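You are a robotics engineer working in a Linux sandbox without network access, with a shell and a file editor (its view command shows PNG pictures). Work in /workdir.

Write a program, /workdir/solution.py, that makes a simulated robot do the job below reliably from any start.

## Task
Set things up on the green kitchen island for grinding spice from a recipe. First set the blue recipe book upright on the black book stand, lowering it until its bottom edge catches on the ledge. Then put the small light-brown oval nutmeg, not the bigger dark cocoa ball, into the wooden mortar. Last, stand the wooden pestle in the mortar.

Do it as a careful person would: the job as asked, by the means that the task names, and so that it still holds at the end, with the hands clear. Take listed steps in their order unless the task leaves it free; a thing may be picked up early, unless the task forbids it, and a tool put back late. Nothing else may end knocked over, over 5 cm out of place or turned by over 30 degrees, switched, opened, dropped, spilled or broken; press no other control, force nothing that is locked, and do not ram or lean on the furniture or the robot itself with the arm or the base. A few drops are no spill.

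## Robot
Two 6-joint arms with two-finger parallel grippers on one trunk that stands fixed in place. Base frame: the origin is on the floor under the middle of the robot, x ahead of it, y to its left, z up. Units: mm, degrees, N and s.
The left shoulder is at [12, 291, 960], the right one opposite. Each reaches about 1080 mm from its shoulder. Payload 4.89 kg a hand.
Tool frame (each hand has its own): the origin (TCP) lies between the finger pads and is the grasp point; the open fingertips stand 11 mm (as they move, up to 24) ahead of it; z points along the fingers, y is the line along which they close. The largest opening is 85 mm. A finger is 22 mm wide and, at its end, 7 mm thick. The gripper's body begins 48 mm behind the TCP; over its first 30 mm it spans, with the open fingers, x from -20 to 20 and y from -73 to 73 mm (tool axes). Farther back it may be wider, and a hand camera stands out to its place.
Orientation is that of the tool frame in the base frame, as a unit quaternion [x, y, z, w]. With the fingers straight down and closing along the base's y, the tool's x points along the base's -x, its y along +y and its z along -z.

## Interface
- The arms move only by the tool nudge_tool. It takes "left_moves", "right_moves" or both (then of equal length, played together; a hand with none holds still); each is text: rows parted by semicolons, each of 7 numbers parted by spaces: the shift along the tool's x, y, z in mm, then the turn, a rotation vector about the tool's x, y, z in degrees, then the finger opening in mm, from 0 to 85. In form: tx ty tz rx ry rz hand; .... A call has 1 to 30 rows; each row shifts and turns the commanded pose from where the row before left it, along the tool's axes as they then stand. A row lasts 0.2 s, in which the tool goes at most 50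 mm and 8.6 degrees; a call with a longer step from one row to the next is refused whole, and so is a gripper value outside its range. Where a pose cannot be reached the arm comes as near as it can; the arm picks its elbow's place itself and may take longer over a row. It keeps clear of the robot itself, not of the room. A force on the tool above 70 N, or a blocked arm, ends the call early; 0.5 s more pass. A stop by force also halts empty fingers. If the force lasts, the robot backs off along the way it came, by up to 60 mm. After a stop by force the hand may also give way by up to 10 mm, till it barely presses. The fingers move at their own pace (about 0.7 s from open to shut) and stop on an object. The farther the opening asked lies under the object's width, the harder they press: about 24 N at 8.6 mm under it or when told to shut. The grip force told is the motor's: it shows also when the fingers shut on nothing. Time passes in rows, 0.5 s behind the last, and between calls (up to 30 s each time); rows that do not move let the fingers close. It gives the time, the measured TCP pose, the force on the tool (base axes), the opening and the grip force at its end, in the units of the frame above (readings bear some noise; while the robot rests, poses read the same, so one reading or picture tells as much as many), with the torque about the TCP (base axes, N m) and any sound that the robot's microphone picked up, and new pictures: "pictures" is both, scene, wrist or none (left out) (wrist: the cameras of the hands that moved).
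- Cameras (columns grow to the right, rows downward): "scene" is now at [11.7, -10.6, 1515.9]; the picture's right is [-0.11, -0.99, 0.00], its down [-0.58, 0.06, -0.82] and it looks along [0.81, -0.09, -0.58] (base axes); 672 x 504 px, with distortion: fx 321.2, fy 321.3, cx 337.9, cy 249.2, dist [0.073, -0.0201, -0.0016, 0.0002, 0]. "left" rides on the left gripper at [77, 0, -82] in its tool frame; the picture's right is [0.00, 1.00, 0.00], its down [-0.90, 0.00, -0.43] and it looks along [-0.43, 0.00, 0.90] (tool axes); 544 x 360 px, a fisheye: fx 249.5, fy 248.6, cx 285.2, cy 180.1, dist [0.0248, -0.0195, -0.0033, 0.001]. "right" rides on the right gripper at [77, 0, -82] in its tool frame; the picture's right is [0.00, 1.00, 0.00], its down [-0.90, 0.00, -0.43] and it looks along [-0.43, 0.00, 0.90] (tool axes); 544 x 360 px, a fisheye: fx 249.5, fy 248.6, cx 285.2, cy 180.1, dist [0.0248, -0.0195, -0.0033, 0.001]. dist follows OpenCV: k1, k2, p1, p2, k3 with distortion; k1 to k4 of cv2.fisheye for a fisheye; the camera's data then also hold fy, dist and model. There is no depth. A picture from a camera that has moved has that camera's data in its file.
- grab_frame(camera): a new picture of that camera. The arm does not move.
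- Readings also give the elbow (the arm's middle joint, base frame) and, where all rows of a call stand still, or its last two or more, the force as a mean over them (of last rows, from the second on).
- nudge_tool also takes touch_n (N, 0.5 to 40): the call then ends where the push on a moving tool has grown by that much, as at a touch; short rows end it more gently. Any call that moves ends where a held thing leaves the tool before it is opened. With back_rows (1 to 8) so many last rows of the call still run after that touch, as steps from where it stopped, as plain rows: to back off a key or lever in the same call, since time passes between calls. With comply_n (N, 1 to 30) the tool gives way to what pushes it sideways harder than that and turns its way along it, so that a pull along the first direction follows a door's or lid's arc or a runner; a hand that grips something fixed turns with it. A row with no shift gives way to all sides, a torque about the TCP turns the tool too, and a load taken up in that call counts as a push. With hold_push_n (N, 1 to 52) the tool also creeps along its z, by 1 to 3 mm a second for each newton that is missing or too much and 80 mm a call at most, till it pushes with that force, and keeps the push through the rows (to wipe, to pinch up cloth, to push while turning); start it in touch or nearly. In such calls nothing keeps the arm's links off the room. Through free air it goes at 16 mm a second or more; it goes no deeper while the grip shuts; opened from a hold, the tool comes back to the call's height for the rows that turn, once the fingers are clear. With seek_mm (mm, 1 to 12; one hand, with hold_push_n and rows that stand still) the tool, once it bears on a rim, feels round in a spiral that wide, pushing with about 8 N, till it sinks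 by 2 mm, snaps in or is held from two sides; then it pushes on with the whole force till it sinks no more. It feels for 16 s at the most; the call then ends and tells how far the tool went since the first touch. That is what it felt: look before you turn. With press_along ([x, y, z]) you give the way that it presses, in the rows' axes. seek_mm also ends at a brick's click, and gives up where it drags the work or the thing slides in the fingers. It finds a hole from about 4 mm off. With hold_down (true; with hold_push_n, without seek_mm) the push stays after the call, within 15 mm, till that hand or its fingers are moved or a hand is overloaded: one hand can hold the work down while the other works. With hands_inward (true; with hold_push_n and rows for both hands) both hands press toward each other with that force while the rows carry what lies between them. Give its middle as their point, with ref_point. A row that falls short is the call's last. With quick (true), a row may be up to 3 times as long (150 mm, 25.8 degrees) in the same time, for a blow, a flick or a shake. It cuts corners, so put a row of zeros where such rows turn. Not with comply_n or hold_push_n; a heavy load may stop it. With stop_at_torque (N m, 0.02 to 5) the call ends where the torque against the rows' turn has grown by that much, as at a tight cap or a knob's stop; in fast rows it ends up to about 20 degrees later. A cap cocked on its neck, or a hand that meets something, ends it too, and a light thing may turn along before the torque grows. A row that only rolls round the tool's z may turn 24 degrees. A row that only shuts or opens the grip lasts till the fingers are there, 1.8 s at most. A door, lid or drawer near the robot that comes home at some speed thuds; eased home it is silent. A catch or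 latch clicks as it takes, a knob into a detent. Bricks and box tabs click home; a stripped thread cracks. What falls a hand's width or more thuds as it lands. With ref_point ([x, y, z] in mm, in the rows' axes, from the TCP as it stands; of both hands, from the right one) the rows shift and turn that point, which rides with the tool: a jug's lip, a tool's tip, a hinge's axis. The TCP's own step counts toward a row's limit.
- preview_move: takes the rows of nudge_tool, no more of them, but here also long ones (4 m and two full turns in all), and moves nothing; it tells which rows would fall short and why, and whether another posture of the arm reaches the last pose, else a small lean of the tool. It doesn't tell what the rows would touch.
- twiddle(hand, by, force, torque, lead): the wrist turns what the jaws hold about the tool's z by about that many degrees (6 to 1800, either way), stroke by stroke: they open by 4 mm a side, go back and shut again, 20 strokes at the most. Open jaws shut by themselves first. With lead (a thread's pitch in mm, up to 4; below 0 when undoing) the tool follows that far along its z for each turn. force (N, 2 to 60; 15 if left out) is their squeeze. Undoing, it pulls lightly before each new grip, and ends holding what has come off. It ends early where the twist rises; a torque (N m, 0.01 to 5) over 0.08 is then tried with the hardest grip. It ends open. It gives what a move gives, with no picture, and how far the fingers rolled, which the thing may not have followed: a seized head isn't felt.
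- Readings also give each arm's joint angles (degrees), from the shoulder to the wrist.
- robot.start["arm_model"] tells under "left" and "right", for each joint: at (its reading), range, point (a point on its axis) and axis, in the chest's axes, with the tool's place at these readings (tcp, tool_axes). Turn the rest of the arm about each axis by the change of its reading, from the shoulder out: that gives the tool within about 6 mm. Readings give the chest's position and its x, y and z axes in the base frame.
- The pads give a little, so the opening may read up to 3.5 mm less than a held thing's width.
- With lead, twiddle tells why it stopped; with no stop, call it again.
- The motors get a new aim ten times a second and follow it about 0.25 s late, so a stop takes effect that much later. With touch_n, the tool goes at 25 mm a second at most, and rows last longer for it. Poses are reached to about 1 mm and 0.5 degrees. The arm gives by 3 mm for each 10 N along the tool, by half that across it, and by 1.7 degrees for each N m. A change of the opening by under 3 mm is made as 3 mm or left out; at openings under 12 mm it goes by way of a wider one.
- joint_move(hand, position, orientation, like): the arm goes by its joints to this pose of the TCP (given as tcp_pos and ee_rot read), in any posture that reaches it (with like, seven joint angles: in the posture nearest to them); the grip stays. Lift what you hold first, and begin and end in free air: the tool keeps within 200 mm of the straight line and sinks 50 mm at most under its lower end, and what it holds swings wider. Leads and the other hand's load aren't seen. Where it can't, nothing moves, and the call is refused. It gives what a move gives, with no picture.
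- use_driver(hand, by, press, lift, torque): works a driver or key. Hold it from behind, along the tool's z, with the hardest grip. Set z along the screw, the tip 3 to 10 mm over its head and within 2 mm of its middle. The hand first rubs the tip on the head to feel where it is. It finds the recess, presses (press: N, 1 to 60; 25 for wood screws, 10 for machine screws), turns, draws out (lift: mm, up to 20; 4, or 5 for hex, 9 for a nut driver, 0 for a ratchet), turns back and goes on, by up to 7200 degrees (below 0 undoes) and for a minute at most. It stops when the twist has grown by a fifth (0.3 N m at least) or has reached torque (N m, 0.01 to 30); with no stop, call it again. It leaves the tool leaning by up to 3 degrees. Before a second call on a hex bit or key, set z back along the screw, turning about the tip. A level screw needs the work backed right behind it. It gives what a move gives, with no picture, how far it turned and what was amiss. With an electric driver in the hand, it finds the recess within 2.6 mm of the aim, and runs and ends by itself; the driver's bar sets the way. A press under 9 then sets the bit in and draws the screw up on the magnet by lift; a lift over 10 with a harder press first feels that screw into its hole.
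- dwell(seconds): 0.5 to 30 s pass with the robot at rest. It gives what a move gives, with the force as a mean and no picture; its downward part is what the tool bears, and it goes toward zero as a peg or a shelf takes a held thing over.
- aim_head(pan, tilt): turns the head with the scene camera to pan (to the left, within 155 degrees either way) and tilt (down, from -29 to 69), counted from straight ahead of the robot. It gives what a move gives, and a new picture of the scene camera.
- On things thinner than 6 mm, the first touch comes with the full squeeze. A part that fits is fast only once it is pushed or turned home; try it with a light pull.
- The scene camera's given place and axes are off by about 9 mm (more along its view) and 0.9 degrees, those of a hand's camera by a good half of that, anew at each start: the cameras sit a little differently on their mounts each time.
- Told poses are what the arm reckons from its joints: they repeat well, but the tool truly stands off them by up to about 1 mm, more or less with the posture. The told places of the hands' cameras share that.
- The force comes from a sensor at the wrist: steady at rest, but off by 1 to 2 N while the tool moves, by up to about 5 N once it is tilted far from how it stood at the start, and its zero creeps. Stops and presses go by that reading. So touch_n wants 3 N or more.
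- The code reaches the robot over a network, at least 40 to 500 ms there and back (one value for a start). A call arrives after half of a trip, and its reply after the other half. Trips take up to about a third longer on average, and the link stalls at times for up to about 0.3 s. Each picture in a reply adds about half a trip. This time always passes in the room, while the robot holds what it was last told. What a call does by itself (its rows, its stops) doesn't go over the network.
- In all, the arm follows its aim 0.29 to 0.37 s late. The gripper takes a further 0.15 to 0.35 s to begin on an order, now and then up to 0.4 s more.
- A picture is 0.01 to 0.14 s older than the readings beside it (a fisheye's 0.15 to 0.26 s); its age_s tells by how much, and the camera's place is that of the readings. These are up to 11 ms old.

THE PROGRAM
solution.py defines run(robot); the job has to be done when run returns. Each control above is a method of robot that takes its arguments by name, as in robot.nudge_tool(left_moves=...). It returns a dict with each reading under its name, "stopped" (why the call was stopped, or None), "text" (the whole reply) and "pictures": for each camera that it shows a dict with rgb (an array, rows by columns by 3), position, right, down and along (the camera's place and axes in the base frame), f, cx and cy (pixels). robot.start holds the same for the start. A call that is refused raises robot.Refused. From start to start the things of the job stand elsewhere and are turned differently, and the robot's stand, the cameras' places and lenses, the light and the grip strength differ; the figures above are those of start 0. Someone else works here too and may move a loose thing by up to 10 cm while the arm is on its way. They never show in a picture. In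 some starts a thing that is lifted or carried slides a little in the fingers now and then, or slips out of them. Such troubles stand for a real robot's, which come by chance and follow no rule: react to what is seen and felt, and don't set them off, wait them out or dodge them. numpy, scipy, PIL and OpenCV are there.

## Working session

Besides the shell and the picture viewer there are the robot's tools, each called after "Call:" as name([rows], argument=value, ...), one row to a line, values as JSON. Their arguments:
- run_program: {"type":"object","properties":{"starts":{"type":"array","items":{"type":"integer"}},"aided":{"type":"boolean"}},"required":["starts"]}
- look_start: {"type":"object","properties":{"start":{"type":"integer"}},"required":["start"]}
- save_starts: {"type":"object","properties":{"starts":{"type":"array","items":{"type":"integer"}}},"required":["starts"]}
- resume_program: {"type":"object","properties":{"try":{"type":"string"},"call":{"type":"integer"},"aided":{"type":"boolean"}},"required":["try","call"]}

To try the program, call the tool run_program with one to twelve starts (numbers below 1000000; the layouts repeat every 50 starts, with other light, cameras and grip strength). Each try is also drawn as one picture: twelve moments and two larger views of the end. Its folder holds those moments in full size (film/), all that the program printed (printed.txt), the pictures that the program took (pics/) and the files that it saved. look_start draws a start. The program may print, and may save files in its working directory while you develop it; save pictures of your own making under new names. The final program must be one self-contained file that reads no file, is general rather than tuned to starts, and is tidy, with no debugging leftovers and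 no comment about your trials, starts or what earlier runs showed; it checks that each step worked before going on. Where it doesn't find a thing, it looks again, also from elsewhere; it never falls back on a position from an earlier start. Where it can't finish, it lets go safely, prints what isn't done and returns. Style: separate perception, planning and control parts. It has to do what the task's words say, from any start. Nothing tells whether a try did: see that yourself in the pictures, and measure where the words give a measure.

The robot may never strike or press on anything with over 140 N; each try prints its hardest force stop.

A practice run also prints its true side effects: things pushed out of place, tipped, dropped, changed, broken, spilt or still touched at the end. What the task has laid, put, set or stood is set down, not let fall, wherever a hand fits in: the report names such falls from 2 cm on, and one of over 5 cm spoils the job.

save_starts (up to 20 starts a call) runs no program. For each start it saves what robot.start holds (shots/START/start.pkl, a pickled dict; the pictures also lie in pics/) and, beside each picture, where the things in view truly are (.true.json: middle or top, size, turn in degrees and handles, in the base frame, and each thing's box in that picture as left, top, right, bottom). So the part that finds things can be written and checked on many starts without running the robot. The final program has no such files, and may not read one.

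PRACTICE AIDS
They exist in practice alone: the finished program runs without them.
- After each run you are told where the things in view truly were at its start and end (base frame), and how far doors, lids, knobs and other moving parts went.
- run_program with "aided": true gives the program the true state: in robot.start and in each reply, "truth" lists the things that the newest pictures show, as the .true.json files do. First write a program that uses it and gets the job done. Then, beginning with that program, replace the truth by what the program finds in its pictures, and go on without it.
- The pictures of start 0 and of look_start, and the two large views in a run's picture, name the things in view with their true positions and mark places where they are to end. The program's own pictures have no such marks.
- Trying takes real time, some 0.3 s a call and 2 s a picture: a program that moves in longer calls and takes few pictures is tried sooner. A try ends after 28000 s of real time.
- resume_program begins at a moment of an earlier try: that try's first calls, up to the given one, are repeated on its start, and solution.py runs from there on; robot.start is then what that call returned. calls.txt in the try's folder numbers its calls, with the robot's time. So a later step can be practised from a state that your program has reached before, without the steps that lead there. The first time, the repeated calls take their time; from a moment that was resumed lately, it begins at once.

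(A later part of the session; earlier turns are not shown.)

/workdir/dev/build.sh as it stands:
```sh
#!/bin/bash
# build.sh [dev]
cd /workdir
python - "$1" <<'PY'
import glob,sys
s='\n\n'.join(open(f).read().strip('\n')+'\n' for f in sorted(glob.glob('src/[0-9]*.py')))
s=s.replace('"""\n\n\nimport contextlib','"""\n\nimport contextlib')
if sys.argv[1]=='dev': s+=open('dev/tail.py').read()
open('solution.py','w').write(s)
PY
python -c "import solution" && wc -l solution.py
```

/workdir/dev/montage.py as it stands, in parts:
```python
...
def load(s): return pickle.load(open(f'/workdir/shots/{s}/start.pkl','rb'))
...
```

Call:
run_program(starts=[200,202,205,208,213,216,219,223,227,230,234,238], aided=false)

```text
start 200: the program ran to its end; ended at 374 s after 131 calls; force stops 0; side effects: nutmeg was let fall 2 cm into its place; picture: runs/025_start200/film.png
truly, at the start (base frame, mm): recipe book middle [638.0, -390.0, 1048.0], turned -90.0 degrees; book stand middle [843.0, -108.0, 1041.0], turned -102.0 degrees; nutmeg middle [558.0, -122.0, 950.0], turned 120.0 degrees; wooden mortar middle [735.0, 166.0, 993.0], turned 107.0 degrees; pestle middle [809.0, 363.0, 961.0], turned -180.0 degrees
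truly, at the end (base frame, mm): recipe book middle [834.0, -146.0, 1059.0], turned -102.0 degrees; book stand middle [833.0, -137.0, 1041.0], turned -102.0 degrees; wooden mortar middle [735.0, 166.0, 993.0], turned 107.0 degrees; pestle middle [715.0, 175.0, 1075.0], turned 64.0 degrees; soup pot middle [580.0, -390.0, 1020.0], turned 90.0 degrees
truly, parts that move: left island drawer slides from 0 (shut) to 343 (open) mm: 0 at the start, 0 to 0 on the way, 0 at the end
Trying again: the pestle slipped out of the fingers.

start 202: the program ran to its end; ended at 547 s after 164 calls; force stops 0; side effects: none; picture: runs/025_start202/film.png
truly, at the start (base frame, mm): recipe book middle [638.0, -390.0, 1048.0], turned -90.0 degrees; book stand middle [696.0, -73.0, 1041.0], turned -49.0 degrees; nutmeg middle [510.0, 307.0, 950.0], turned 47.0 degrees; wooden mortar middle [768.0, 196.0, 993.0], turned 57.0 degrees; pestle middle [809.0, 363.0, 961.0], turned -180.0 degrees
truly, at the end (base frame, mm): recipe book middle [605.0, -390.0, 1034.0], turned -89.0 degrees; book stand middle [696.0, -73.0, 1041.0], turned -49.0 degrees; nutmeg middle [510.0, 307.0, 950.0], turned 47.0 degrees; wooden mortar middle [768.0, 196.0, 993.0], turned 57.0 degrees; pestle middle [809.0, 363.0, 961.0], turned -180.0 degrees; soup pot middle [580.0, -390.0, 1020.0], turned 90.0 degrees
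Trying again: the left arm did not get there: it fell short.
Trying again: the left arm did not get there: it fell short.
Trying again: the left arm did not get there: it fell short.
Trying again: the left arm did not get there: it fell short.
Trying again: the left arm did not get there: it fell short.
Trying again: the left arm did not get there: it fell short.
Trying again: the left arm did not get there: it fell short.
Trying again: the left arm did not get there: it fell short.
Trying again: the left arm did not get there: it fell short.
Trying again: the left arm did not get there: it fell short.
Trying again: the left arm did not get there: it fell short.
Trying again: the left arm did not get there: it fell short.
Trying again: the left arm did not get there: it fell short.
Trying again: the left arm did not get there: it fell short.
Trying again: the left arm did not get there: it fell short.
Giving up: too many attempts failed. Not done: the recipe book on the stand, the nutmeg in the mortar, the pestle in the mortar.

start 205: the program ran to its end; ended at 308 s after 110 calls; force stops 0; side effects: none; picture: runs/025_start205/film.png
truly, at the start (base frame, mm): recipe book middle [638.0, -340.0, 1048.0], turned -90.0 degrees; book stand middle [770.0, 17.0, 1041.0], turned 161.0 degrees; nutmeg middle [582.0, 102.0, 950.0], turned -62.0 degrees; wooden mortar middle [811.0, 269.0, 993.0], turned 5.0 degrees; pestle middle [809.0, 414.0, 961.0], turned -180.0 degrees
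truly, at the end (base frame, mm): recipe book middle [768.0, 12.0, 1060.0], turned 161.0 degrees; book stand middle [770.0, 16.0, 1041.0], turned 161.0 degrees; nutmeg middle [786.0, 253.0, 989.0], turned 23.0 degrees; wooden mortar middle [811.0, 269.0, 993.0], turned 5.0 degrees; pestle middle [832.0, 274.0, 1075.0], turned -42.0 degrees; soup pot middle [580.0, -340.0, 1020.0], turned 90.0 degrees
truly, parts that move: left island drawer slides from 0 (shut) to 343 (open) mm: 0 at the start, 0 to 0 on the way, 0 at the end

start 208: the program ran to its end; ended at 288 s after 105 calls; force stops 0; side effects: none; picture: runs/025_start208/film.png
truly, at the start (base frame, mm): recipe book middle [638.0, -340.0, 1048.0], turned -90.0 degrees; book stand middle [786.0, 18.0, 1041.0], turned 14.0 degrees; nutmeg middle [446.0, 116.0, 950.0], turned -125.0 degrees; wooden mortar middle [756.0, 247.0, 993.0], turned -69.0 degrees; pestle middle [809.0, 414.0, 961.0], turned -180.0 degrees
truly, at the end (base frame, mm): recipe book middle [782.0, 20.0, 1059.0], turned 14.0 degrees; book stand middle [786.0, 19.0, 1041.0], turned 14.0 degrees; nutmeg middle [744.0, 269.0, 989.0], turned -39.0 degrees; wooden mortar middle [756.0, 247.0, 993.0], turned -69.0 degrees; pestle middle [771.0, 233.0, 1075.0], turned -115.0 degrees; soup pot middle [580.0, -340.0, 1020.0], turned 90.0 degrees
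truly, parts that move: left island drawer slides from 0 (shut) to 343 (open) mm: 0 at the start, 0 to 0 on the way, 0 at the end

start 213: the program ran to its end; ended at 312 s after 110 calls; force stops 0; side effects: none; picture: runs/025_start213/film.png
truly, at the start (base frame, mm): recipe book middle [638.0, -390.0, 1048.0], turned -90.0 degrees; book stand middle [798.0, -31.0, 1041.0], turned -161.0 degrees; nutmeg middle [471.0, 115.0, 950.0], turned -125.0 degrees; wooden mortar middle [708.0, 149.0, 993.0], turned -99.0 degrees; pestle middle [809.0, 364.0, 961.0], turned -180.0 degrees
truly, at the end (base frame, mm): recipe book middle [796.0, -34.0, 1059.0], turned -161.0 degrees; book stand middle [798.0, -31.0, 1041.0], turned -161.0 degrees; nutmeg middle [709.0, 173.0, 989.0], turned -54.0 degrees; wooden mortar middle [708.0, 149.0, 993.0], turned -99.0 degrees; pestle middle [721.0, 133.0, 1075.0], turned -144.0 degrees; soup pot middle [580.0, -390.0, 1020.0], turned 90.0 degrees
truly, parts that move: left island drawer slides from 0 (shut) to 343 (open) mm: 0 at the start, 0 to 0 on the way, 0 at the end

start 216: the program ran to its end; ended at 710 s after 245 calls; force stops 0; side effects: none; picture: runs/025_start216/film.png
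truly, at the start (base frame, mm): recipe book middle [688.0, -340.0, 1048.0], turned -90.0 degrees; book stand middle [1010.0, -56.0, 1041.0], turned 93.0 degrees; nutmeg middle [499.0, 164.0, 950.0], turned 107.0 degrees; wooden mortar middle [801.0, -4.0, 993.0], turned -143.0 degrees; pestle middle [859.0, 414.0, 961.0], turned -180.0 degrees
truly, at the end (base frame, mm): recipe book middle [1007.0, -35.0, 1059.0], turned 93.0 degrees; book stand middle [1010.0, -56.0, 1041.0], turned 93.0 degrees; nutmeg middle [814.0, 21.0, 989.0], turned 50.0 degrees; wooden mortar middle [801.0, -4.0, 993.0], turned -143.0 degrees; pestle middle [787.0, -21.0, 1075.0], turned 171.0 degrees; soup pot middle [630.0, -340.0, 1020.0], turned 90.0 degrees
truly, parts that move: left island drawer slides from 0 (shut) to 343 (open) mm: 0 at the start, 0 to 0 on the way, 0 at the end
Trying again: the recipe book did not come down on the book stand as it should.
Trying again: the recipe book did not come down on the book stand as it should.
Trying again: the recipe book did not come down on the book stand as it should.
Trying again: the pestle slipped out of the fingers.

start 219: the program ran to its end; ended at 293 s after 103 calls; force stops 0; side effects: none; picture: runs/025_start219/film.png
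truly, at the start (base frame, mm): recipe book middle [588.0, -390.0, 1048.0], turned -90.0 degrees; book stand middle [808.0, -90.0, 1041.0], turned -105.0 degrees; nutmeg middle [412.0, 81.0, 950.0], turned -84.0 degrees; wooden mortar middle [661.0, 150.0, 993.0], turned 45.0 degrees; pestle middle [759.0, 363.0, 961.0], turned -180.0 degrees; cocoa ball middle [520.0, 230.0, 956.0], turned 90.0 degrees
truly, at the end (base frame, mm): recipe book middle [813.0, -93.0, 1060.0], turned -105.0 degrees; book stand middle [810.0, -90.0, 1041.0], turned -105.0 degrees; nutmeg middle [644.0, 130.0, 990.0], turned -107.0 degrees; wooden mortar middle [661.0, 149.0, 993.0], turned 46.0 degrees; pestle middle [670.0, 170.0, 1075.0], turned 1.0 degrees; soup pot middle [530.0, -390.0, 1020.0], turned 90.0 degrees; lid middle [710.0, 470.0, 1052.0], turned -100.0 degrees
truly, parts that move: left island drawer slides from 0 (shut) to 343 (open) mm: 0 at the start, 0 to 0 on the way, 0 at the end

start 223: the program ran to its end; ended at 325 s after 107 calls; force stops 0; side effects: none; picture: runs/025_start223/film.png
truly, at the start (base frame, mm): recipe book middle [638.0, -340.0, 1048.0], turned -90.0 degrees; book stand middle [719.0, -53.0, 1041.0], turned 158.0 degrees; nutmeg middle [621.0, 214.0, 950.0], turned 28.0 degrees; wooden mortar middle [762.0, 250.0, 993.0], turned 87.0 degrees; pestle middle [809.0, 413.0, 961.0], turned -180.0 degrees
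truly, at the end (base frame, mm): recipe book middle [715.0, -58.0, 1060.0], turned 158.0 degrees; book stand middle [718.0, -54.0, 1041.0], turned 158.0 degrees; nutmeg middle [771.0, 228.0, 989.0], turned 79.0 degrees; wooden mortar middle [762.0, 250.0, 993.0], turned 87.0 degrees; pestle middle [757.0, 272.0, 1075.0], turned 42.0 degrees; soup pot middle [580.0, -340.0, 1020.0], turned 90.0 degrees
truly, parts that move: left island drawer slides from 0 (shut) to 343 (open) mm: 0 at the start, 0 to 0 on the way, 0 at the end

start 227: the program ran to its end; ended at 285 s after 108 calls; force stops 0; side effects: none; picture: runs/025_start227/film.png
truly, at the start (base frame, mm): recipe book middle [638.0, -340.0, 1048.0], turned -90.0 degrees; book stand middle [925.0, -37.0, 1041.0], turned -118.0 degrees; nutmeg middle [625.0, -6.0, 950.0], turned 68.0 degrees; wooden mortar middle [721.0, 173.0, 993.0], turned 164.0 degrees; pestle middle [809.0, 413.0, 961.0], turned -180.0 degrees
truly, at the end (base frame, mm): recipe book middle [928.0, -43.0, 1060.0], turned -118.0 degrees; book stand middle [926.0, -37.0, 1041.0], turned -118.0 degrees; nutmeg middle [746.0, 168.0, 990.0], turned 13.0 degrees; wooden mortar middle [721.0, 173.0, 993.0], turned 164.0 degrees; pestle middle [700.0, 181.0, 1075.0], turned 116.0 degrees; soup pot middle [580.0, -340.0, 1020.0], turned 90.0 degrees
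truly, parts that move: left island drawer slides from 0 (shut) to 343 (open) mm: 0 at the start, 0 to 0 on the way, 0 at the end

start 230: the program ran to its end; ended at 376 s after 128 calls; force stops 0; side effects: none; picture: runs/025_start230/film.png
truly, at the start (base frame, mm): recipe book middle [588.0, -340.0, 1048.0], turned -90.0 degrees; book stand middle [647.0, -6.0, 1041.0], turned -133.0 degrees; nutmeg middle [407.0, -14.0, 950.0], turned -53.0 degrees; wooden mortar middle [687.0, 210.0, 993.0], turned 12.0 degrees; pestle middle [759.0, 414.0, 961.0], turned -180.0 degrees; soup pot middle [530.0, -340.0, 1020.0], turned 90.0 degrees
truly, at the end (base frame, mm): recipe book middle [649.0, -8.0, 1059.0], turned -133.0 degrees; book stand middle [647.0, -6.0, 1041.0], turned -133.0 degrees; nutmeg middle [669.0, 196.0, 989.0], turned 33.0 degrees; wooden mortar middle [687.0, 210.0, 993.0], turned 12.0 degrees; pestle middle [708.0, 212.0, 1075.0], turned -38.0 degrees; soup pot middle [530.0, -340.0, 1020.0], turned 90.0 degrees; lid middle [710.0, 520.0, 1052.0], turned -100.0 degrees; cocoa ball middle [520.0, 280.0, 956.0], turned 90.0 degrees
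truly, parts that move: left island drawer slides from 0 (shut) to 343 (open) mm: 0 at the start, 0 to 0 on the way, 0 at the end

start 234: the program ran to its end; ended at 352 s after 118 calls; force stops 0; side effects: none; picture: runs/025_start234/film.png
truly, at the start (base frame, mm): recipe book middle [638.0, -340.0, 1048.0], turned -90.0 degrees; book stand middle [859.0, -13.0, 1041.0], turned 80.0 degrees; nutmeg middle [588.0, 92.0, 950.0], turned 98.0 degrees; wooden mortar middle [729.0, 253.0, 993.0], turned -107.0 degrees; pestle middle [809.0, 413.0, 961.0], turned -180.0 degrees
truly, at the end (base frame, mm): recipe book middle [849.0, -13.0, 1060.0], turned 78.0 degrees; book stand middle [853.0, -14.0, 1041.0], turned 78.0 degrees; nutmeg middle [725.0, 274.0, 989.0], turned 105.0 degrees; wooden mortar middle [729.0, 253.0, 993.0], turned -107.0 degrees; pestle middle [732.0, 231.0, 1075.0], turned -151.0 degrees; soup pot middle [580.0, -340.0, 1020.0], turned 90.0 degrees
truly, parts that move: left island drawer slides from 0 (shut) to 343 (open) mm: 0 at the start, 0 to 0 on the way, 0 at the end

start 238: the program ran to its end; ended at 338 s after 132 calls; force stops 0; side effects: none; picture: runs/025_start238/film.png
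truly, at the start (base frame, mm): recipe book middle [638.0, -340.0, 1048.0], turned -90.0 degrees; book stand middle [731.0, 0.0, 1041.0], turned -118.0 degrees; nutmeg middle [483.0, 212.0, 950.0], turned 107.0 degrees; wooden mortar middle [768.0, 266.0, 993.0], turned 35.0 degrees; pestle middle [809.0, 414.0, 961.0], turned -180.0 degrees
truly, at the end (base frame, mm): recipe book middle [731.0, -4.0, 1059.0], turned -118.0 degrees; book stand middle [732.0, 0.0, 1041.0], turned -118.0 degrees; nutmeg middle [750.0, 249.0, 990.0], turned 32.0 degrees; wooden mortar middle [768.0, 266.0, 993.0], turned 35.0 degrees; pestle middle [777.0, 285.0, 1075.0], turned -10.0 degrees; soup pot middle [580.0, -340.0, 1020.0], turned 90.0 degrees
Trying again: the pestle slipped out of the fingers.
Trying again: the pestle slipped out of the fingers.
```

View /workdir/runs/025_start202/film.png

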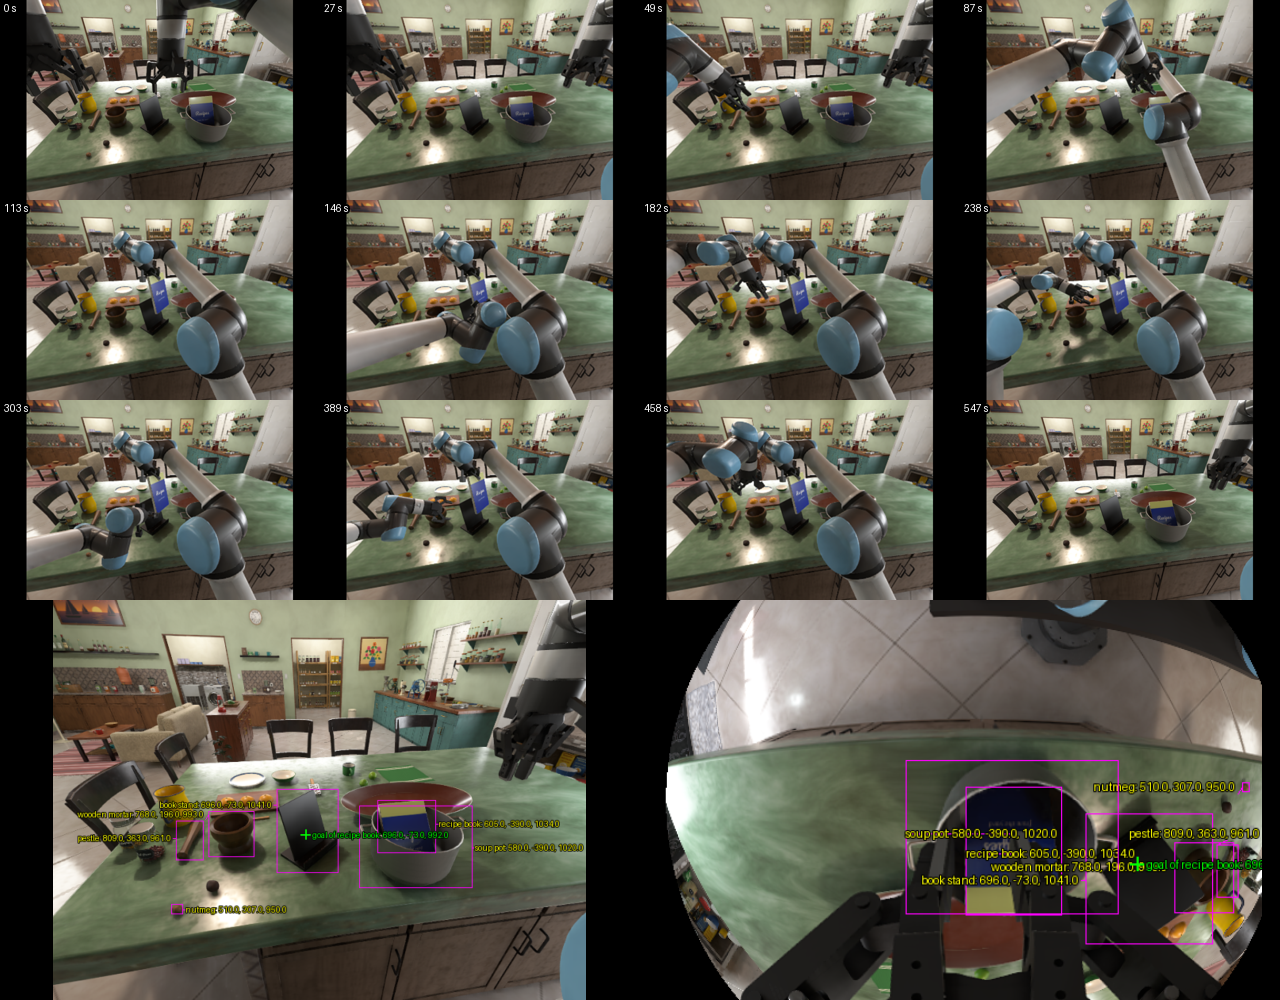

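```bash
cd /workdir/runs/025_start202; ls; cut -c1-220 calls.txt | sed -n 1,75p
```

```text
calls.txt
film
film.png
pics
printed.txt
solution.py
1 3.6 s nudge_tool
2 3.8 s grab_frame
3 8.1 s nudge_tool
4 8.3 s grab_frame
5 11.5 s nudge_tool
6 11.6 s grab_frame
7 15.0 s nudge_tool
8 15.2 s grab_frame
9 18.5 s nudge_tool
10 18.7 s grab_frame
11 22.0 s nudge_tool
12 22.2 s grab_frame
13 27.3 s nudge_tool
14 30.3 s nudge_tool
15 30.5 s grab_frame
16 34.9 s nudge_tool
17 35.0 s grab_frame
18 38.2 s nudge_tool
19 38.4 s grab_frame
20 41.9 s nudge_tool
21 42.1 s grab_frame
22 45.5 s nudge_tool
23 45.7 s grab_frame
24 49.0 s nudge_tool
25 49.2 s grab_frame
26 54.4 s nudge_tool
27 75.7 s nudge_tool
28 80.8 s nudge_tool
29 86.9 s nudge_tool
30 87.1 s grab_frame
31 87.3 s grab_frame
32 92.8 s nudge_tool
33 94.2 s nudge_tool
34 101.0 s nudge_tool
35 106.5 s nudge_tool
36 112.7 s nudge_tool
37 118.5 s nudge_tool
38 120.2 s nudge_tool
39 127.8 s nudge_tool
40 130.0 s nudge_tool
41 130.2 s grab_frame
42 136.0 s nudge_tool
43 136.2 s grab_frame
44 141.6 s nudge_tool
45 145.7 s nudge_tool
46 147.3 s nudge_tool
47 150.1 s nudge_tool
48 150.3 s grab_frame
49 158.2 s nudge_tool
50 158.3 s grab_frame
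51 166.3 s nudge_tool
52 167.8 s nudge_tool
53 172.4 s nudge_tool
54 174.0 s nudge_tool
55 181.6 s nudge_tool
56 185.0 s nudge_tool
57 185.2 s grab_frame
58 190.2 s nudge_tool
59 190.3 s grab_frame
60 193.8 s nudge_tool
61 200.9 s nudge_tool
62 201.9 s nudge_tool
63 203.5 s nudge_tool
64 206.2 s nudge_tool
65 206.4 s grab_frame
66 213.8 s nudge_tool
67 214.0 s grab_frame
68 221.7 s nudge_tool
69 223.2 s nudge_tool
70 228.4 s nudge_tool
71 230.1 s nudge_tool
72 237.9 s nudge_tool
73 239.3 s nudge_tool
74 239.5 s grab_frame
75 244.6 s nudge_tool
```

```bash
cd /workdir; cp -r src src_025; dev/build.sh dev; cat dev/tail.py | head -120; cat dev/lg.sh
```

```text
1979 solution.py


# ---- development tail: records every reply and logs against the truth ----
import pickle, time, traceback, os
NAMES = {'mortar': 'wooden mortar'}
class Rec:
    def __init__(s, robot, log):
        s.robot, s.Refused, s.start, s.log = robot, robot.Refused, robot.start, log
        s.calls = [('start', {}, s.pack(robot.start))]; s.truth = {}; s.first = {}; s.t = 0; s.r = dict(robot.start); s.note(robot.start)
    def pack(s, r):
        r = dict(r); r.pop('text', None)
        r['pictures'] = {k: dict(p, rgb=cv2.imencode('.png', p['rgb'])[1]) for k, p in (r.get('pictures') or {}).items()}
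        return r
    def note(s, r):
        s.r.update(r); s.t = r.get('t', s.t)
        for t in r.get('truth') or []:
            old = s.truth.get(t['name']); s.truth[t['name']] = t
            if old and t['name'] in ('book stand', 'wooden mortar') and norm(np.subtract(old['centre'], t['centre'])) > 3:
                s.log(f"!! {t['name']} moved {old['centre']} {old['yaw']} -> {t['centre']} {t['yaw']}")
    def __getattr__(s, name):
        def call(**kw):
            r = getattr(s.robot, name)(**kw); s.calls.append((name, kw, s.pack(r))); s.note(r)
            if name == 'nudge_tool':
                h = 'left' if 'left_moves' in kw else 'right'; rows = kw[h + '_moves'].split(';')
                s.log(f"    {h[0]} {len(rows)}{'T' if 'touch_n' in kw else ''} {np.round(r[h + '_tcp_pos']).astype(int)} g{rows[-1].split()[-1][:4]}/{r[h + '_finger_gap']} {r[h + '_grip_force']}N F{r[h + '_wrist_force']} {r['stopped'] or ''}")
            return r
        return call
def instrument(rec, log):
    def rel(thing):
        t = rec.truth.get(NAMES.get(thing.name, thing.name))
        if t is None or thing.placed is None: return ''
        c = thing.placed[:3, 3].copy()
        if thing.name in ('mortar', 'book stand'): c[2] = t['centre'][2]
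        return f"err{np.round(c - t['centre']).astype(int)} true{np.round(t['centre']).astype(int)} yaw{t['yaw']} tilt{t['tilt']}"
    def wrap(cls, name, before=None, after=None):
        f = getattr(cls, name)
        def g(self, *a, **k):
            if before: log(before(self, *a, **k))
            r = f(self, *a, **k)
            if after: log(after(r, self, *a, **k))
            return r
        setattr(cls, name, g)
    rat = []
    f0 = World.fit
    f1 = World.search
    def fit(self, thing, *a, **k):
        r = f0(self, thing, *a, **k); rat.append(f'{r.rating:.2f}/{r.seen}'); return r
    def search(self, *a, **k):
        n = len(rat); r = f1(self, *a, **k); rat[n:] = [f's{r.rating:.2f}/{r.seen}']; return r
    World.fit, World.search = fit, search
    def flush():
        out = ' '.join(rat); rat.clear(); return out
    wrap(World, 'chart', after=lambda r, w, v: 'chart ' + ' '.join(flush().split()[6:]) + '\n' + '\n'.join(f'      {t.name} {rel(t)}' for t in w.things))
    wrap(World, 'locate', after=lambda r, w, t, v, *a, **k: f'  locate {t.name} v{len(v)} {r} [{flush()}] {rel(t)} up{angle(t.placed[:3, 2], Z):.0f}' + (f" pep{(math.degrees(math.atan2(w.peppercorns[1], w.peppercorns[0])) - rec.truth.get('wooden mortar', {}).get('yaw', 0)) % 360 - 180:.0f}/{norm(w.peppercorns):.1f}" if w.mortar in (t, t.host) else ''))
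    holds = []
    wrap(World, 'follow', before=lambda w, h, v, *a: holds.append(h.hold), after=lambda r, w, h, v, *a: f'  follow {r} [{flush()}] {(lambda d: np.round(d, 1))(difference(pose(), h.hold @ inverse(holds[-1])))} {rel(h.load)}')
    def gd(p, e):
        z = p.grasp[:3, 2]
        return f'{p.hand.name} cost{p.cost:.0f} gap{p.gap} so{p.standoff:.0f} at{np.round(p.grasp[:3, 3]).astype(int)} z{np.round(z, 2)} phi{math.degrees(math.atan2(z[0], -z[2])):.0f} s{p.grasp[1, 1]:.0f}'
    wrap(Planner, 'choose_grasp', after=lambda r, p, hs, e: '  grasp ' + gd(r, e))
    wrap(Planner, 'choose_pass', after=lambda r, p, g, t, e, *a: '  pass ' + gd(r[1], e))
    wrap(Planner, 'choose_goal', after=lambda r, p, h, e: f'  goal at{np.round((inverse(e.target.placed) @ r)[:3, 3]).astype(int)} up{angle(r[:3, 2], Z):.0f}')
    for n in ('pick_up', 'set_down', 'pass_over', 'survey', 'put_back'):
        wrap(Job, n, before=lambda j, *a, n=n: n.upper() + ' ' + (a[-1].thing.name if a else ''))
def dev_run(robot, out='log.txt', save=True):
    lines = []; t0 = time.time(); box = []
    def log(text):
        if text: lines.append(f'{len(box[0].calls) - 1 if box else 0:3d} {box[0].t if box else 0:5.0f} {text}')
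    rec = Rec(robot, log); box.append(rec); instrument(rec, log)
    import builtins
    globals()['print'] = lambda *a: (builtins.print(len(rec.calls) - 1, *a), log('PRINT ' + ' '.join(map(str, a))))
    try:
        job = Job(rec); job.run()
    except Exception:
        log(traceback.format_exc()); builtins.print(traceback.format_exc()[-600:])
    finally:
        open(out, 'w').write('\n'.join(lines) + '\n')
        if save: pickle.dump(rec.calls, open('rec.pkl', 'wb'))
    builtins.print(f't{rec.t:.0f} calls{len(rec.calls)} real{time.time() - t0:.0f} cpu{time.process_time():.0f} mem{__import__("resource").getrusage(0).ru_maxrss // 1024}')
    return job
def run(robot):
    dev_run(robot)
#!/bin/bash
# lg.sh RUN [from] [to]: log without the move lines
awk -v a=${2:-0} -v b=${3:-9999} '($1+0>=a && $1+0<=b) || /^      /' /workdir/runs/$1/log.txt | grep -v "^ *[0-9]* *[0-9]*     [lr] [0-9T]* \[" | { [ ${2:-0} -gt 0 ] && grep -v "^      " || cat; } | sed 's/ true\[[^]]*\]//; s/  */ /g; s/recipe //; s/book stand/stand/' | uniq | cut -c1-150
```

Call:
run_program(starts=[202,200], aided=true)

```text
start 202: the program ran to its end; ended at 558 s after 165 calls; force stops 0; side effects: none; picture: runs/026_start202/film.png
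truly, at the start (base frame, mm): recipe book middle [638.0, -390.0, 1048.0], turned -90.0 degrees; book stand middle [696.0, -73.0, 1041.0], turned -49.0 degrees; nutmeg middle [510.0, 307.0, 950.0], turned 47.0 degrees; wooden mortar middle [768.0, 196.0, 993.0], turned 57.0 degrees; pestle middle [809.0, 363.0, 961.0], turned -180.0 degrees
truly, at the end (base frame, mm): recipe book middle [605.0, -389.0, 1034.0], turned -88.0 degrees; book stand middle [696.0, -73.0, 1041.0], turned -49.0 degrees; nutmeg middle [510.0, 307.0, 950.0], turned 47.0 degrees; wooden mortar middle [768.0, 196.0, 993.0], turned 57.0 degrees; pestle middle [809.0, 363.0, 961.0], turned -180.0 degrees; soup pot middle [580.0, -390.0, 1020.0], turned 90.0 degrees
38 Trying again: the left arm did not get there: it fell short.
47 Trying again: the left arm did not get there: it fell short.
55 Trying again: the left arm did not get there: it fell short.
63 Trying again: the left arm did not get there: it fell short.
71 Trying again: the left arm did not get there: it fell short.
80 Trying again: the left arm did not get there: it fell short.
88 Trying again: the left arm did not get there: it fell short.
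99 Trying again: the left arm did not get there: it fell short.
108 Trying again: the left arm did not get there: it fell short.
116 Trying again: the left arm did not get there: it fell short.
124 Trying again: the left arm did not get there: it fell short.
133 Trying again: the left arm did not get there: it fell short.
141 Trying again: the left arm did not get there: it fell short.
149 Trying again: the left arm did not get there: it fell short.
157 Trying again: the left arm did not get there: it fell short.
157 Giving up: too many attempts failed. Not done: the recipe book on the stand, the nutmeg in the mortar, the pestle in the mortar.
t558 calls166 real1029 cpu78 mem327

start 200: the program ran to its end; ended at 477 s after 212 calls; force stops 0; side effects: none; picture: runs/026_start200/film.png
truly, at the start (base frame, mm): recipe book middle [638.0, -390.0, 1048.0], turned -90.0 degrees; book stand middle [843.0, -108.0, 1041.0], turned -102.0 degrees; nutmeg middle [558.0, -122.0, 950.0], turned 120.0 degrees; wooden mortar middle [735.0, 166.0, 993.0], turned 107.0 degrees; pestle middle [809.0, 363.0, 961.0], turned -180.0 degrees
truly, at the end (base frame, mm): recipe book middle [845.0, -115.0, 1059.0], turned -102.0 degrees; book stand middle [844.0, -108.0, 1041.0], turned -102.0 degrees; wooden mortar middle [735.0, 166.0, 993.0], turned 107.0 degrees; pestle middle [727.0, 187.0, 1075.0], turned 60.0 degrees; soup pot middle [580.0, -390.0, 1020.0], turned 90.0 degrees
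truly, parts that move: left island drawer slides from 0 (shut) to 343 (open) mm: 0 at the start, 0 to 0 on the way, 0 at the end
86 Trying again: the pestle slipped out of the fingers.
97 Trying again: the pestle slipped out of the fingers.
121 Trying again: the pestle did not come down on the mortar as it should.
133 Trying again: the pestle did not come down on the mortar as it should.
145 Trying again: the pestle did not come down on the mortar as it should.
157 Trying again: the pestle did not come down on the mortar as it should.
169 Trying again: the pestle did not come down on the mortar as it should.
181 Trying again: the pestle did not come down on the mortar as it should.
193 Trying again: the pestle did not come down on the mortar as it should.
t477 calls213 real954 cpu84 mem361
```

```bash
cd /workdir; sed -n 1,200p runs/026_start202/log.txt | awk '$1+0>=27 && $1+0<=64' | cut -c1-170; python - <<'PY'
import pickle,numpy as np
import solution as S
c=pickle.load(open('runs/026_start202/rec.pkl','rb'))
for i in (36,37,38,45,46,47,53,54):
    n,kw,r=c[i]
    print(i,n,len(kw.get('left_moves','').split(';')),r['left_joint angles'],r['right_joint angles'],r['stopped'])
PY
```

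```text
 27    74     r 1 [ 399 -450 1350] g26.0/25.9 0.0N F[-0.3, -1.1, -0.6] 
 28    79     r 21 [ 711 -335 1180] g26.0/25.9 0.2N F[-2.9, -2.7, -1.3] 
 29    85     l 23 [ 480 -201 1345] g85.0/85.2 0.0N F[0.9, -0.3, 0.7] 
 31    85   locate recipe book v2 True [0.67/201] err[0 0 1] true[ 638 -390 1048] yaw-90.0 tilt12 up29
 32    91     r 22T [ 684 -391 1131] g26.0/25.9 0.0N F[-1.9, -3.0, -1.6] 
 33    92     r 1 [ 684 -391 1131] g0.00/16.1 43.9N F[-1.2, -3.3, -1.5] 
 34    99     r 30 [ 643 -392 1301] g0.00/16.1 43.9N F[-2.3, -3.1, -5.3] 
 34    99 SET_DOWN recipe book
 34    99   goal at[  0 -10 120] up18
 35   104     l 23 [ 399  450 1347] g85.0/85.2 0.0N F[0.7, -0.2, -0.5] 
 36   110     r 24 [ 720  -94 1295] g0.00/16.1 43.3N F[-4.2, -2.5, -3.0] 
 37   116     l 30 [ 557  102 1328] g85.0/85.2 0.1N F[1.1, -0.1, -0.9] 
 38   118     l 4 [ 542  132 1335] g85.0/85.2 0.1N F[1.1, 0.0, -0.9] 
 38   118 PRINT Trying again: the left arm did not get there: it fell short.
 39   125     l 30 [ 612  182 1221] g85.0/85.2 0.1N F[-0.1, 0.7, 0.4] 
 40   129     l 16 [ 726   79 1148] g85.0/85.2 0.1N F[0.4, 0.0, 0.7] 
 42   134     l 17 [ 590   44 1145] g85.0/85.2 0.0N F[2.1, -0.5, 1.6] 
 43   134   locate mortar v2 False [0.30/59 s0.35/33] err[1 0 0] true[768 196 993] yaw57.0 tilt0 up0 pep10/6.4
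 43   134   locate book stand v2 True [0.65/236] err[ 0 -1  0] true[ 696  -73 1041] yaw-49.0 tilt0 up0
 43   134 SET_DOWN recipe book
 43   134   goal at[  0 -10 120] up18
 44   138     r 3 [ 720  -94 1295] g0.00/16.1 44.1N F[-4.5, -2.5, -3.7] 
 45   145     l 30 [ 549  -81 1172] g85.0/85.2 0.0N F[1.6, 0.2, -0.6] 
 46   146     l 6 [ 549  -81 1172] g85.0/85.2 0.1N F[1.5, 0.2, -0.6] 
 47   148     l 4 [ 573  -60 1151] g85.0/85.2 0.0N F[1.6, 0.3, 0.9] 
 47   148 PRINT Trying again: the left arm did not get there: it fell short.
 48   150     l 7 [ 535  -35 1134] g85.0/85.2 0.0N F[2.0, -0.1, 0.5] 
 50   158     l 28 [ 627   78 1133] g85.0/85.2 0.1N F[1.0, -0.2, 1.3] 
 51   158   locate mortar v2 True [0.41/91 s0.41/91] err[2 0 0] true[768 196 993] yaw57.0 tilt0 up0 pep10/5.1
 51   158   locate book stand v2 True [0.70/251] err[1 0 0] true[ 696  -73 1041] yaw-49.0 tilt0 up0
 51   158 SET_DOWN recipe book
 51   158   goal at[  0 -10 120] up18
 52   166     l 24 [ 400  449 1352] g85.0/85.2 0.1N F[0.1, 0.2, 0.2] 
 53   167     r 3 [ 720  -94 1295] g0.00/16.1 43.8N F[-4.0, -3.0, -2.9] 
 54   173     l 30 [ 536  124 1383] g85.0/85.2 0.0N F[1.0, 0.7, -0.5] 
 55   175     l 4 [ 521  151 1387] g85.0/85.2 0.1N F[1.1, 0.2, -1.0] 
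 55   175 PRINT Trying again: the left arm did not get there: it fell short.
 56   182     l 30 [ 536  139 1279] g85.0/85.2 0.1N F[0.5, -0.4, -0.4] 
 57   188     l 25 [ 705   90 1136] g85.0/85.2 0.1N F[0.3, 0.4, 1.2] 
 59   194     l 18 [ 550  -16 1149] g85.0/85.2 0.0N F[2.3, -0.2, 0.6] 
 60   194   locate mortar v2 False [0.36/131 s0.37/132] err[2 0 0] true[768 196 993] yaw57.0 tilt0 up0 pep10/5.1
 60   194   locate book stand v2 True [0.60/254 s0.62/254] err[1 0 0] true[ 696  -73 1041] yaw-49.0 tilt0 up0
 60   194 SET_DOWN recipe book
 60   194   goal at[  0 -10 120] up18
 61   199     r 3 [ 720  -94 1295] g0.00/16.1 43.4N F[-4.6, -2.4, -3.2] 
 62   203     l 23 [ 543  -78 1174] g85.0/85.2 0.2N F[2.1, 0.1, -0.8] 
 63   205     l 4 [ 548  -69 1168] g85.0/85.2 0.1N F[1.7, -0.1, 0.1] 
 63   205 PRINT Trying again: the left arm did not get there: it fell short.
 64   208     l 7 [ 535  -34 1134] g85.0/85.2 0.0N F[1.9, -0.5, 0.2] 
36 nudge_tool 1 [-28.3, -15.2, 0.0, 71.2, 55.9, 89.9, -28.2] [28.5, 39.4, 0.0, 24.0, 68.6, 132.3, 59.5] None
37 nudge_tool 30 [30.8, 9.3, 0.0, 61.4, 85.3, 118.5, 72.8] [28.5, 39.4, 0.0, 24.0, 68.6, 132.3, 59.4] None
38 nudge_tool 4 [27.7, 5.3, 0.0, 64.2, 84.5, 115.2, 66.9] [28.5, 39.4, 0.0, 24.0, 68.6, 132.3, 59.4] None
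45 nudge_tool 30 [48.6, 19.1, 0.0, 90.4, 152.2, 134.4, 80.2] [28.5, 39.4, 0.0, 24.0, 68.6, 132.3, 59.4] None
46 nudge_tool 6 [48.6, 19.0, 0.0, 90.4, 152.2, 134.4, 80.2] [28.5, 39.4, 0.0, 24.0, 68.6, 132.3, 59.5] None
47 nudge_tool 4 [42.9, 16.9, 0.0, 94.5, 156.3, 123.1, 68.3] [28.5, 39.4, 0.0, 24.0, 68.6, 132.3, 59.4] None
53 nudge_tool 1 [-28.0, -14.9, 0.0, 70.3, 55.5, 90.1, -28.1] [28.5, 39.4, 0.0, 24.0, 68.6, 132.3, 59.5] None
54 nudge_tool 30 [35.0, 6.8, 0.0, 61.8, 84.6, 133.0, 86.5] [28.5, 39.4, 0.0, 24.0, 68.6, 132.3, 59.4] None
```

```bash
cd /workdir; dev/lg.sh 026_start200 55 215
```

```text
 55 148 locate nutmeg v2 True [0.65/80] err[ 1 -2 0] yaw120.0 tilt0 up90 pep14/6.8
 61 166 SET_DOWN nutmeg
 61 166 goal at[ 10 -18 51] up102
 66 181 locate mortar v2 True [0.72/150] err[0 0 0] yaw107.0 tilt0 up0 pep-2/40.8
 66 181 goal at[ 10 -18 51] up102
 69 184 locate mortar v2 True [0.70/150] err[ 0 -1 0] yaw107.0 tilt0 up0 pep-4/70.8
 69 184 goal at[ 10 -18 51] up102
 73 193 locate mortar v2 True [0.60/116 s0.60/116] err[ 0 -1 0] yaw107.0 tilt0 up0 pep-4/56.7
 77 201 locate nutmeg v2 True [0.59/62 s0.17/37 0.61/61] err[0 0 3] yaw122.0 tilt16 up102 pep-6/75.1
 77 201 PICK_UP pestle
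 77 201 grasp left cost12 gap50 so90 at[ 9 -2 24] z[-0.85 0.15 -0.5 ] phi-60 s1
 82 214 locate pestle v2 True [0.73/143] err[ 1 1 -1] yaw-180.0 tilt9 up90 pep-5/63.2
 86 227 PRINT Trying again: the pestle slipped out of the fingers.
 88 227 locate pestle v2 True [0.74/133] err[1 0 0] yaw-180.0 tilt25 up91 pep-4/53.1
 88 227 PICK_UP pestle
 88 227 grasp left cost10 gap50 so90 at[ 6 0 38] z[-0.87 0. -0.5 ] phi-60 s1
 93 235 locate pestle v2 True [0.77/146] err[1 0 0] yaw-180.0 tilt25 up91 pep-2/44.5
 97 248 PRINT Trying again: the pestle slipped out of the fingers.
 99 248 locate pestle v2 True [0.70/125] err[1 0 0] yaw-180.0 tilt27 up91 pep-1/38.0
 99 248 PICK_UP pestle
 99 248 grasp left cost6 gap50 so90 at[ 5 0 23] z[-0.71 0. -0.71] phi-45 s1
104 259 locate pestle v2 True [0.65/141] err[ 0 -1 0] yaw-180.0 tilt27 up91 pep-1/30.4
107 272 SET_DOWN pestle
107 272 goal at[ -8 21 135] up0
113 288 locate mortar v2 True [0.74/151] err[0 0 0] yaw107.0 tilt0 up0 pep-1/24.3
113 288 follow True [0.58/83 0.64/82] [-1. -0. -3.4 -0. 1.5 -0.1] err[-2 0 3] yaw-159.0 tilt69
113 288 goal at[ -8 21 135] up0
116 296 locate mortar v2 True [0.67/105] err[1 0 0] yaw107.0 tilt0 up0 pep-1/19.5
116 296 follow True [0.46/77 0.54/75 0.55/75] [0.1 0.2 1.7 0.1 1. 0.2] err[0 0 2] yaw165.0 tilt91
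116 296 goal at[ -8 21 135] up0
120 305 locate mortar v2 True [0.69/138] err[0 0 0] yaw107.0 tilt0 up0 pep-1/15.6
120 305 follow True [0.33/53 0.47/57 0.49/56] [ 8.5 -0.1 -11.2 -0. -4. -0. ] err[-2 2 15] yaw-53.0 tilt90
121 309 PRINT Trying again: the pestle did not come down on the mortar as it should.
121 309 SET_DOWN pestle
121 309 goal at[ -8 21 135] up0
125 313 locate mortar v2 True [0.65/106] err[1 0 0] yaw107.0 tilt0 up0 pep-1/12.5
125 313 follow True [0.22/77 0.50/72 0.49/73] [-6.9 0.1 11.7 0. 4.6 0.1] err[ 0 -1 2] yaw131.0 tilt93
125 313 goal at[ -8 21 135] up0
128 316 locate mortar v2 True [0.67/106] err[1 0 0] yaw107.0 tilt0 up0 pep-1/10.0
128 316 follow True [0.53/78 0.55/78 0.56/78] [ 0.3 0.1 -0.1 0.1 -0.1 0.1] err[ 0 -1 2] yaw-84.0 tilt90
128 316 goal at[ -8 21 135] up0
132 325 locate mortar v2 True [0.69/138] err[1 0 0] yaw107.0 tilt0 up0 pep-1/8.0
132 325 follow True [0.35/53 0.51/55 0.48/56] [ 7.7 -0. -10.8 -0. -3.9 -0. ] err[-1 2 15] yaw-25.0 tilt89
133 330 PRINT Trying again: the pestle did not come down on the mortar as it should.
133 330 SET_DOWN pestle
133 330 goal at[ -8 21 135] up0
137 334 locate mortar v2 True [0.65/106] err[1 0 0] yaw107.0 tilt0 up0 pep-1/6.4
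137 334 follow True [0.24/78 0.52/71 0.52/72] [-7.3 0. 11. 0. 4. 0. ] err[0 0 2] yaw124.0 tilt92
137 334 goal at[ -8 21 135] up0
140 337 locate mortar v2 True [0.68/105] err[1 0 0] yaw107.0 tilt0 up0 pep-1/5.1
140 337 follow True [0.53/77 0.53/77 0.54/77] [ 0.1 -0. -0.1 0. -0. 0. ] err[ 0 -1 2] yaw-67.0 tilt90
140 337 goal at[ -8 21 135] up0
144 346 locate mortar v2 True [0.67/138] err[1 0 0] yaw107.0 tilt0 up0 pep-1/4.1
144 346 follow True [0.36/53 0.50/55 0.50/56] [ 7.9 -0.1 -10.4 -0. -4. -0. ] err[-1 1 15] yaw-36.0 tilt89
145 350 PRINT Trying again: the pestle did not come down on the mortar as it should.
145 350 SET_DOWN pestle
145 350 goal at[ -8 21 135] up0
149 354 locate mortar v2 True [0.67/106] err[1 0 0] yaw107.0 tilt0 up0 pep-1/3.3
149 354 follow True [0.22/77 0.50/73 0.48/73] [-9.1 -0.1 13. -0.1 3.8 -0. ] err[0 0 3] yaw120.0 tilt93
149 354 goal at[ -8 21 135] up0
152 358 locate mortar v2 True [0.67/106] err[1 0 0] yaw107.0 tilt0 up0 pep-1/2.6
152 358 follow True [0.52/79 0.53/79 0.53/79] [ 0.6 -0. -0.3 -0. -0.1 0. ] err[ 0 -1 3] yaw-73.0 tilt89
152 358 goal at[ -8 21 135] up0
156 366 locate mortar v2 True [0.70/138] err[1 0 0] yaw107.0 tilt0 up0 pep-1/2.1
156 366 follow True [0.33/54 0.45/56 0.45/56] [ 8.4 0. -12.7 0. -4.7 0. ] err[-2 3 18] yaw72.0 tilt90
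157 371 PRINT Trying again: the pestle did not come down on the mortar as it should.
157 371 SET_DOWN pestle
157 371 goal at[ -8 21 135] up0
161 375 locate mortar v2 True [0.66/105] err[1 0 0] yaw107.0 tilt0 up0 pep-1/1.7
161 375 follow True [0.17/77 0.48/73 0.47/73] [-7.3 0. 13.2 0. 5.8 0. ] err[ 0 -1 3] yaw124.0 tilt95
161 375 goal at[ -8 21 135] up0
164 379 locate mortar v2 True [0.67/112] err[1 0 0] yaw107.0 tilt0 up0 pep-1/1.3
164 379 follow True [0.50/78 0.53/77 0.53/77] [ 0.7 -0.1 0. -0.1 -0.2 -0.1] err[ 0 -1 4] yaw-34.0 tilt89
164 379 goal at[ -8 21 135] up0
168 387 locate mortar v2 True [0.70/138] err[1 0 0] yaw107.0 tilt0 up0 pep-1/1.1
168 387 follow True [0.33/53 0.46/56 0.47/56] [ 7.9 -0. -12.8 -0. -5.5 -0. ] err[-3 3 18] yaw-60.0 tilt90
169 392 PRINT Trying again: the pestle did not come down on the mortar as it should.
169 392 SET_DOWN pestle
169 392 goal at[ -8 21 135] up0
173 396 locate mortar v2 True [0.65/106] err[1 0 0] yaw107.0 tilt0 up0 pep-1/0.9
173 396 follow True [0.16/77 0.50/73 0.49/72] [-7. 0. 13.2 0. 5.8 0. ] err[ 1 -1 4] yaw121.0 tilt94
173 396 goal at[ -8 21 135] up0
176 400 locate mortar v2 True [0.69/109] err[1 0 0] yaw107.0 tilt0 up0 pep-1/0.7
176 400 follow True [0.49/77 0.52/78 0.48/78] [ 0.6 0. 0.2 0. -0.1 0. ] err[ 0 -1 4] yaw-37.0 tilt90
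176 400 goal at[ -8 21 135] up0
180 408 locate mortar v2 True [0.70/138] err[1 0 0] yaw107.0 tilt0 up0 pep-1/0.5
180 408 follow True [0.32/53 0.44/56 0.45/57] [ 7.9 0.1 -13.6 0.1 -5.9 0.1] err[-2 4 19] yaw103.0 tilt90
181 413 PRINT Trying again: the pestle did not come down on the mortar as it should.
181 413 SET_DOWN pestle
181 413 goal at[ -8 21 135] up0
185 417 locate mortar v2 True [0.67/106] err[1 0 0] yaw107.0 tilt0 up0 pep-1/0.4
185 417 follow True [0.18/76 0.49/71 0.49/72] [-8. -0.1 15.2 -0.1 6.2 -0.1] err[0 0 5] yaw124.0 tilt95
185 417 goal at[ -8 21 135] up0
188 420 locate mortar v2 True [0.71/116] err[1 0 0] yaw107.0 tilt0 up0 pep-1/0.4
188 420 follow True [0.49/78 0.44/77 0.50/77] [ 0.3 -0.1 0.2 -0.1 -0.1 -0.1] err[ 0 -1 5] yaw-48.0 tilt90
188 420 goal at[ -8 21 135] up0
192 428 locate mortar v2 True [0.70/137] err[1 0 0] yaw107.0 tilt0 up0 pep-1/0.3
192 428 follow True [0.28/53 0.41/57 0.43/57] [ 7.6 0.1 -13.5 0.1 -7.1 0.1] err[-3 4 24] yaw127.0 tilt90
193 433 PRINT Trying again: the pestle did not come down on the mortar as it should.
193 433 SET_DOWN pestle
193 433 goal at[ -8 21 135] up0
197 437 locate mortar v2 True [0.67/106] err[1 0 0] yaw107.0 tilt0 up0 pep-1/0.2
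197 437 follow True [0.14/76 0.45/71 0.45/71] [-7.5 -0. 16.1 -0. 7.5 -0. ] err[0 0 6] yaw123.0 tilt96
197 437 goal at[ -8 21 135] up0
200 441 locate mortar v2 True [0.69/121] err[1 0 0] yaw107.0 tilt0 up0 pep-1/0.2
200 441 follow True [0.40/76 0.44/75 0.44/77] [-0.2 -0. 0.1 -0. 0. 0. ] err[ 1 -1 6] yaw38.0 tilt90
200 441 goal at[ -8 21 135] up0
204 449 locate mortar v2 True [0.71/138] err[0 0 0] yaw107.0 tilt0 up0 pep-1/0.1
204 449 follow False [0.36/52 0.35/43 0.38/58] [ 0. -0. 0. 0. -0. -0.] err[ 1 -1 7] yaw99.0 tilt90
206 456 follow True [0.40/78 0.46/70 0.47/70] [-6.3 0. 4.9 -0. 2.5 -0. ] err[ 1 0 -1] yaw106.0 tilt91
210 463 locate pestle v2 True [0.37/59 s0.38/24 0.42/54] err[0 1 0] yaw60.0 tilt90 up3 pep-1/0.1
```

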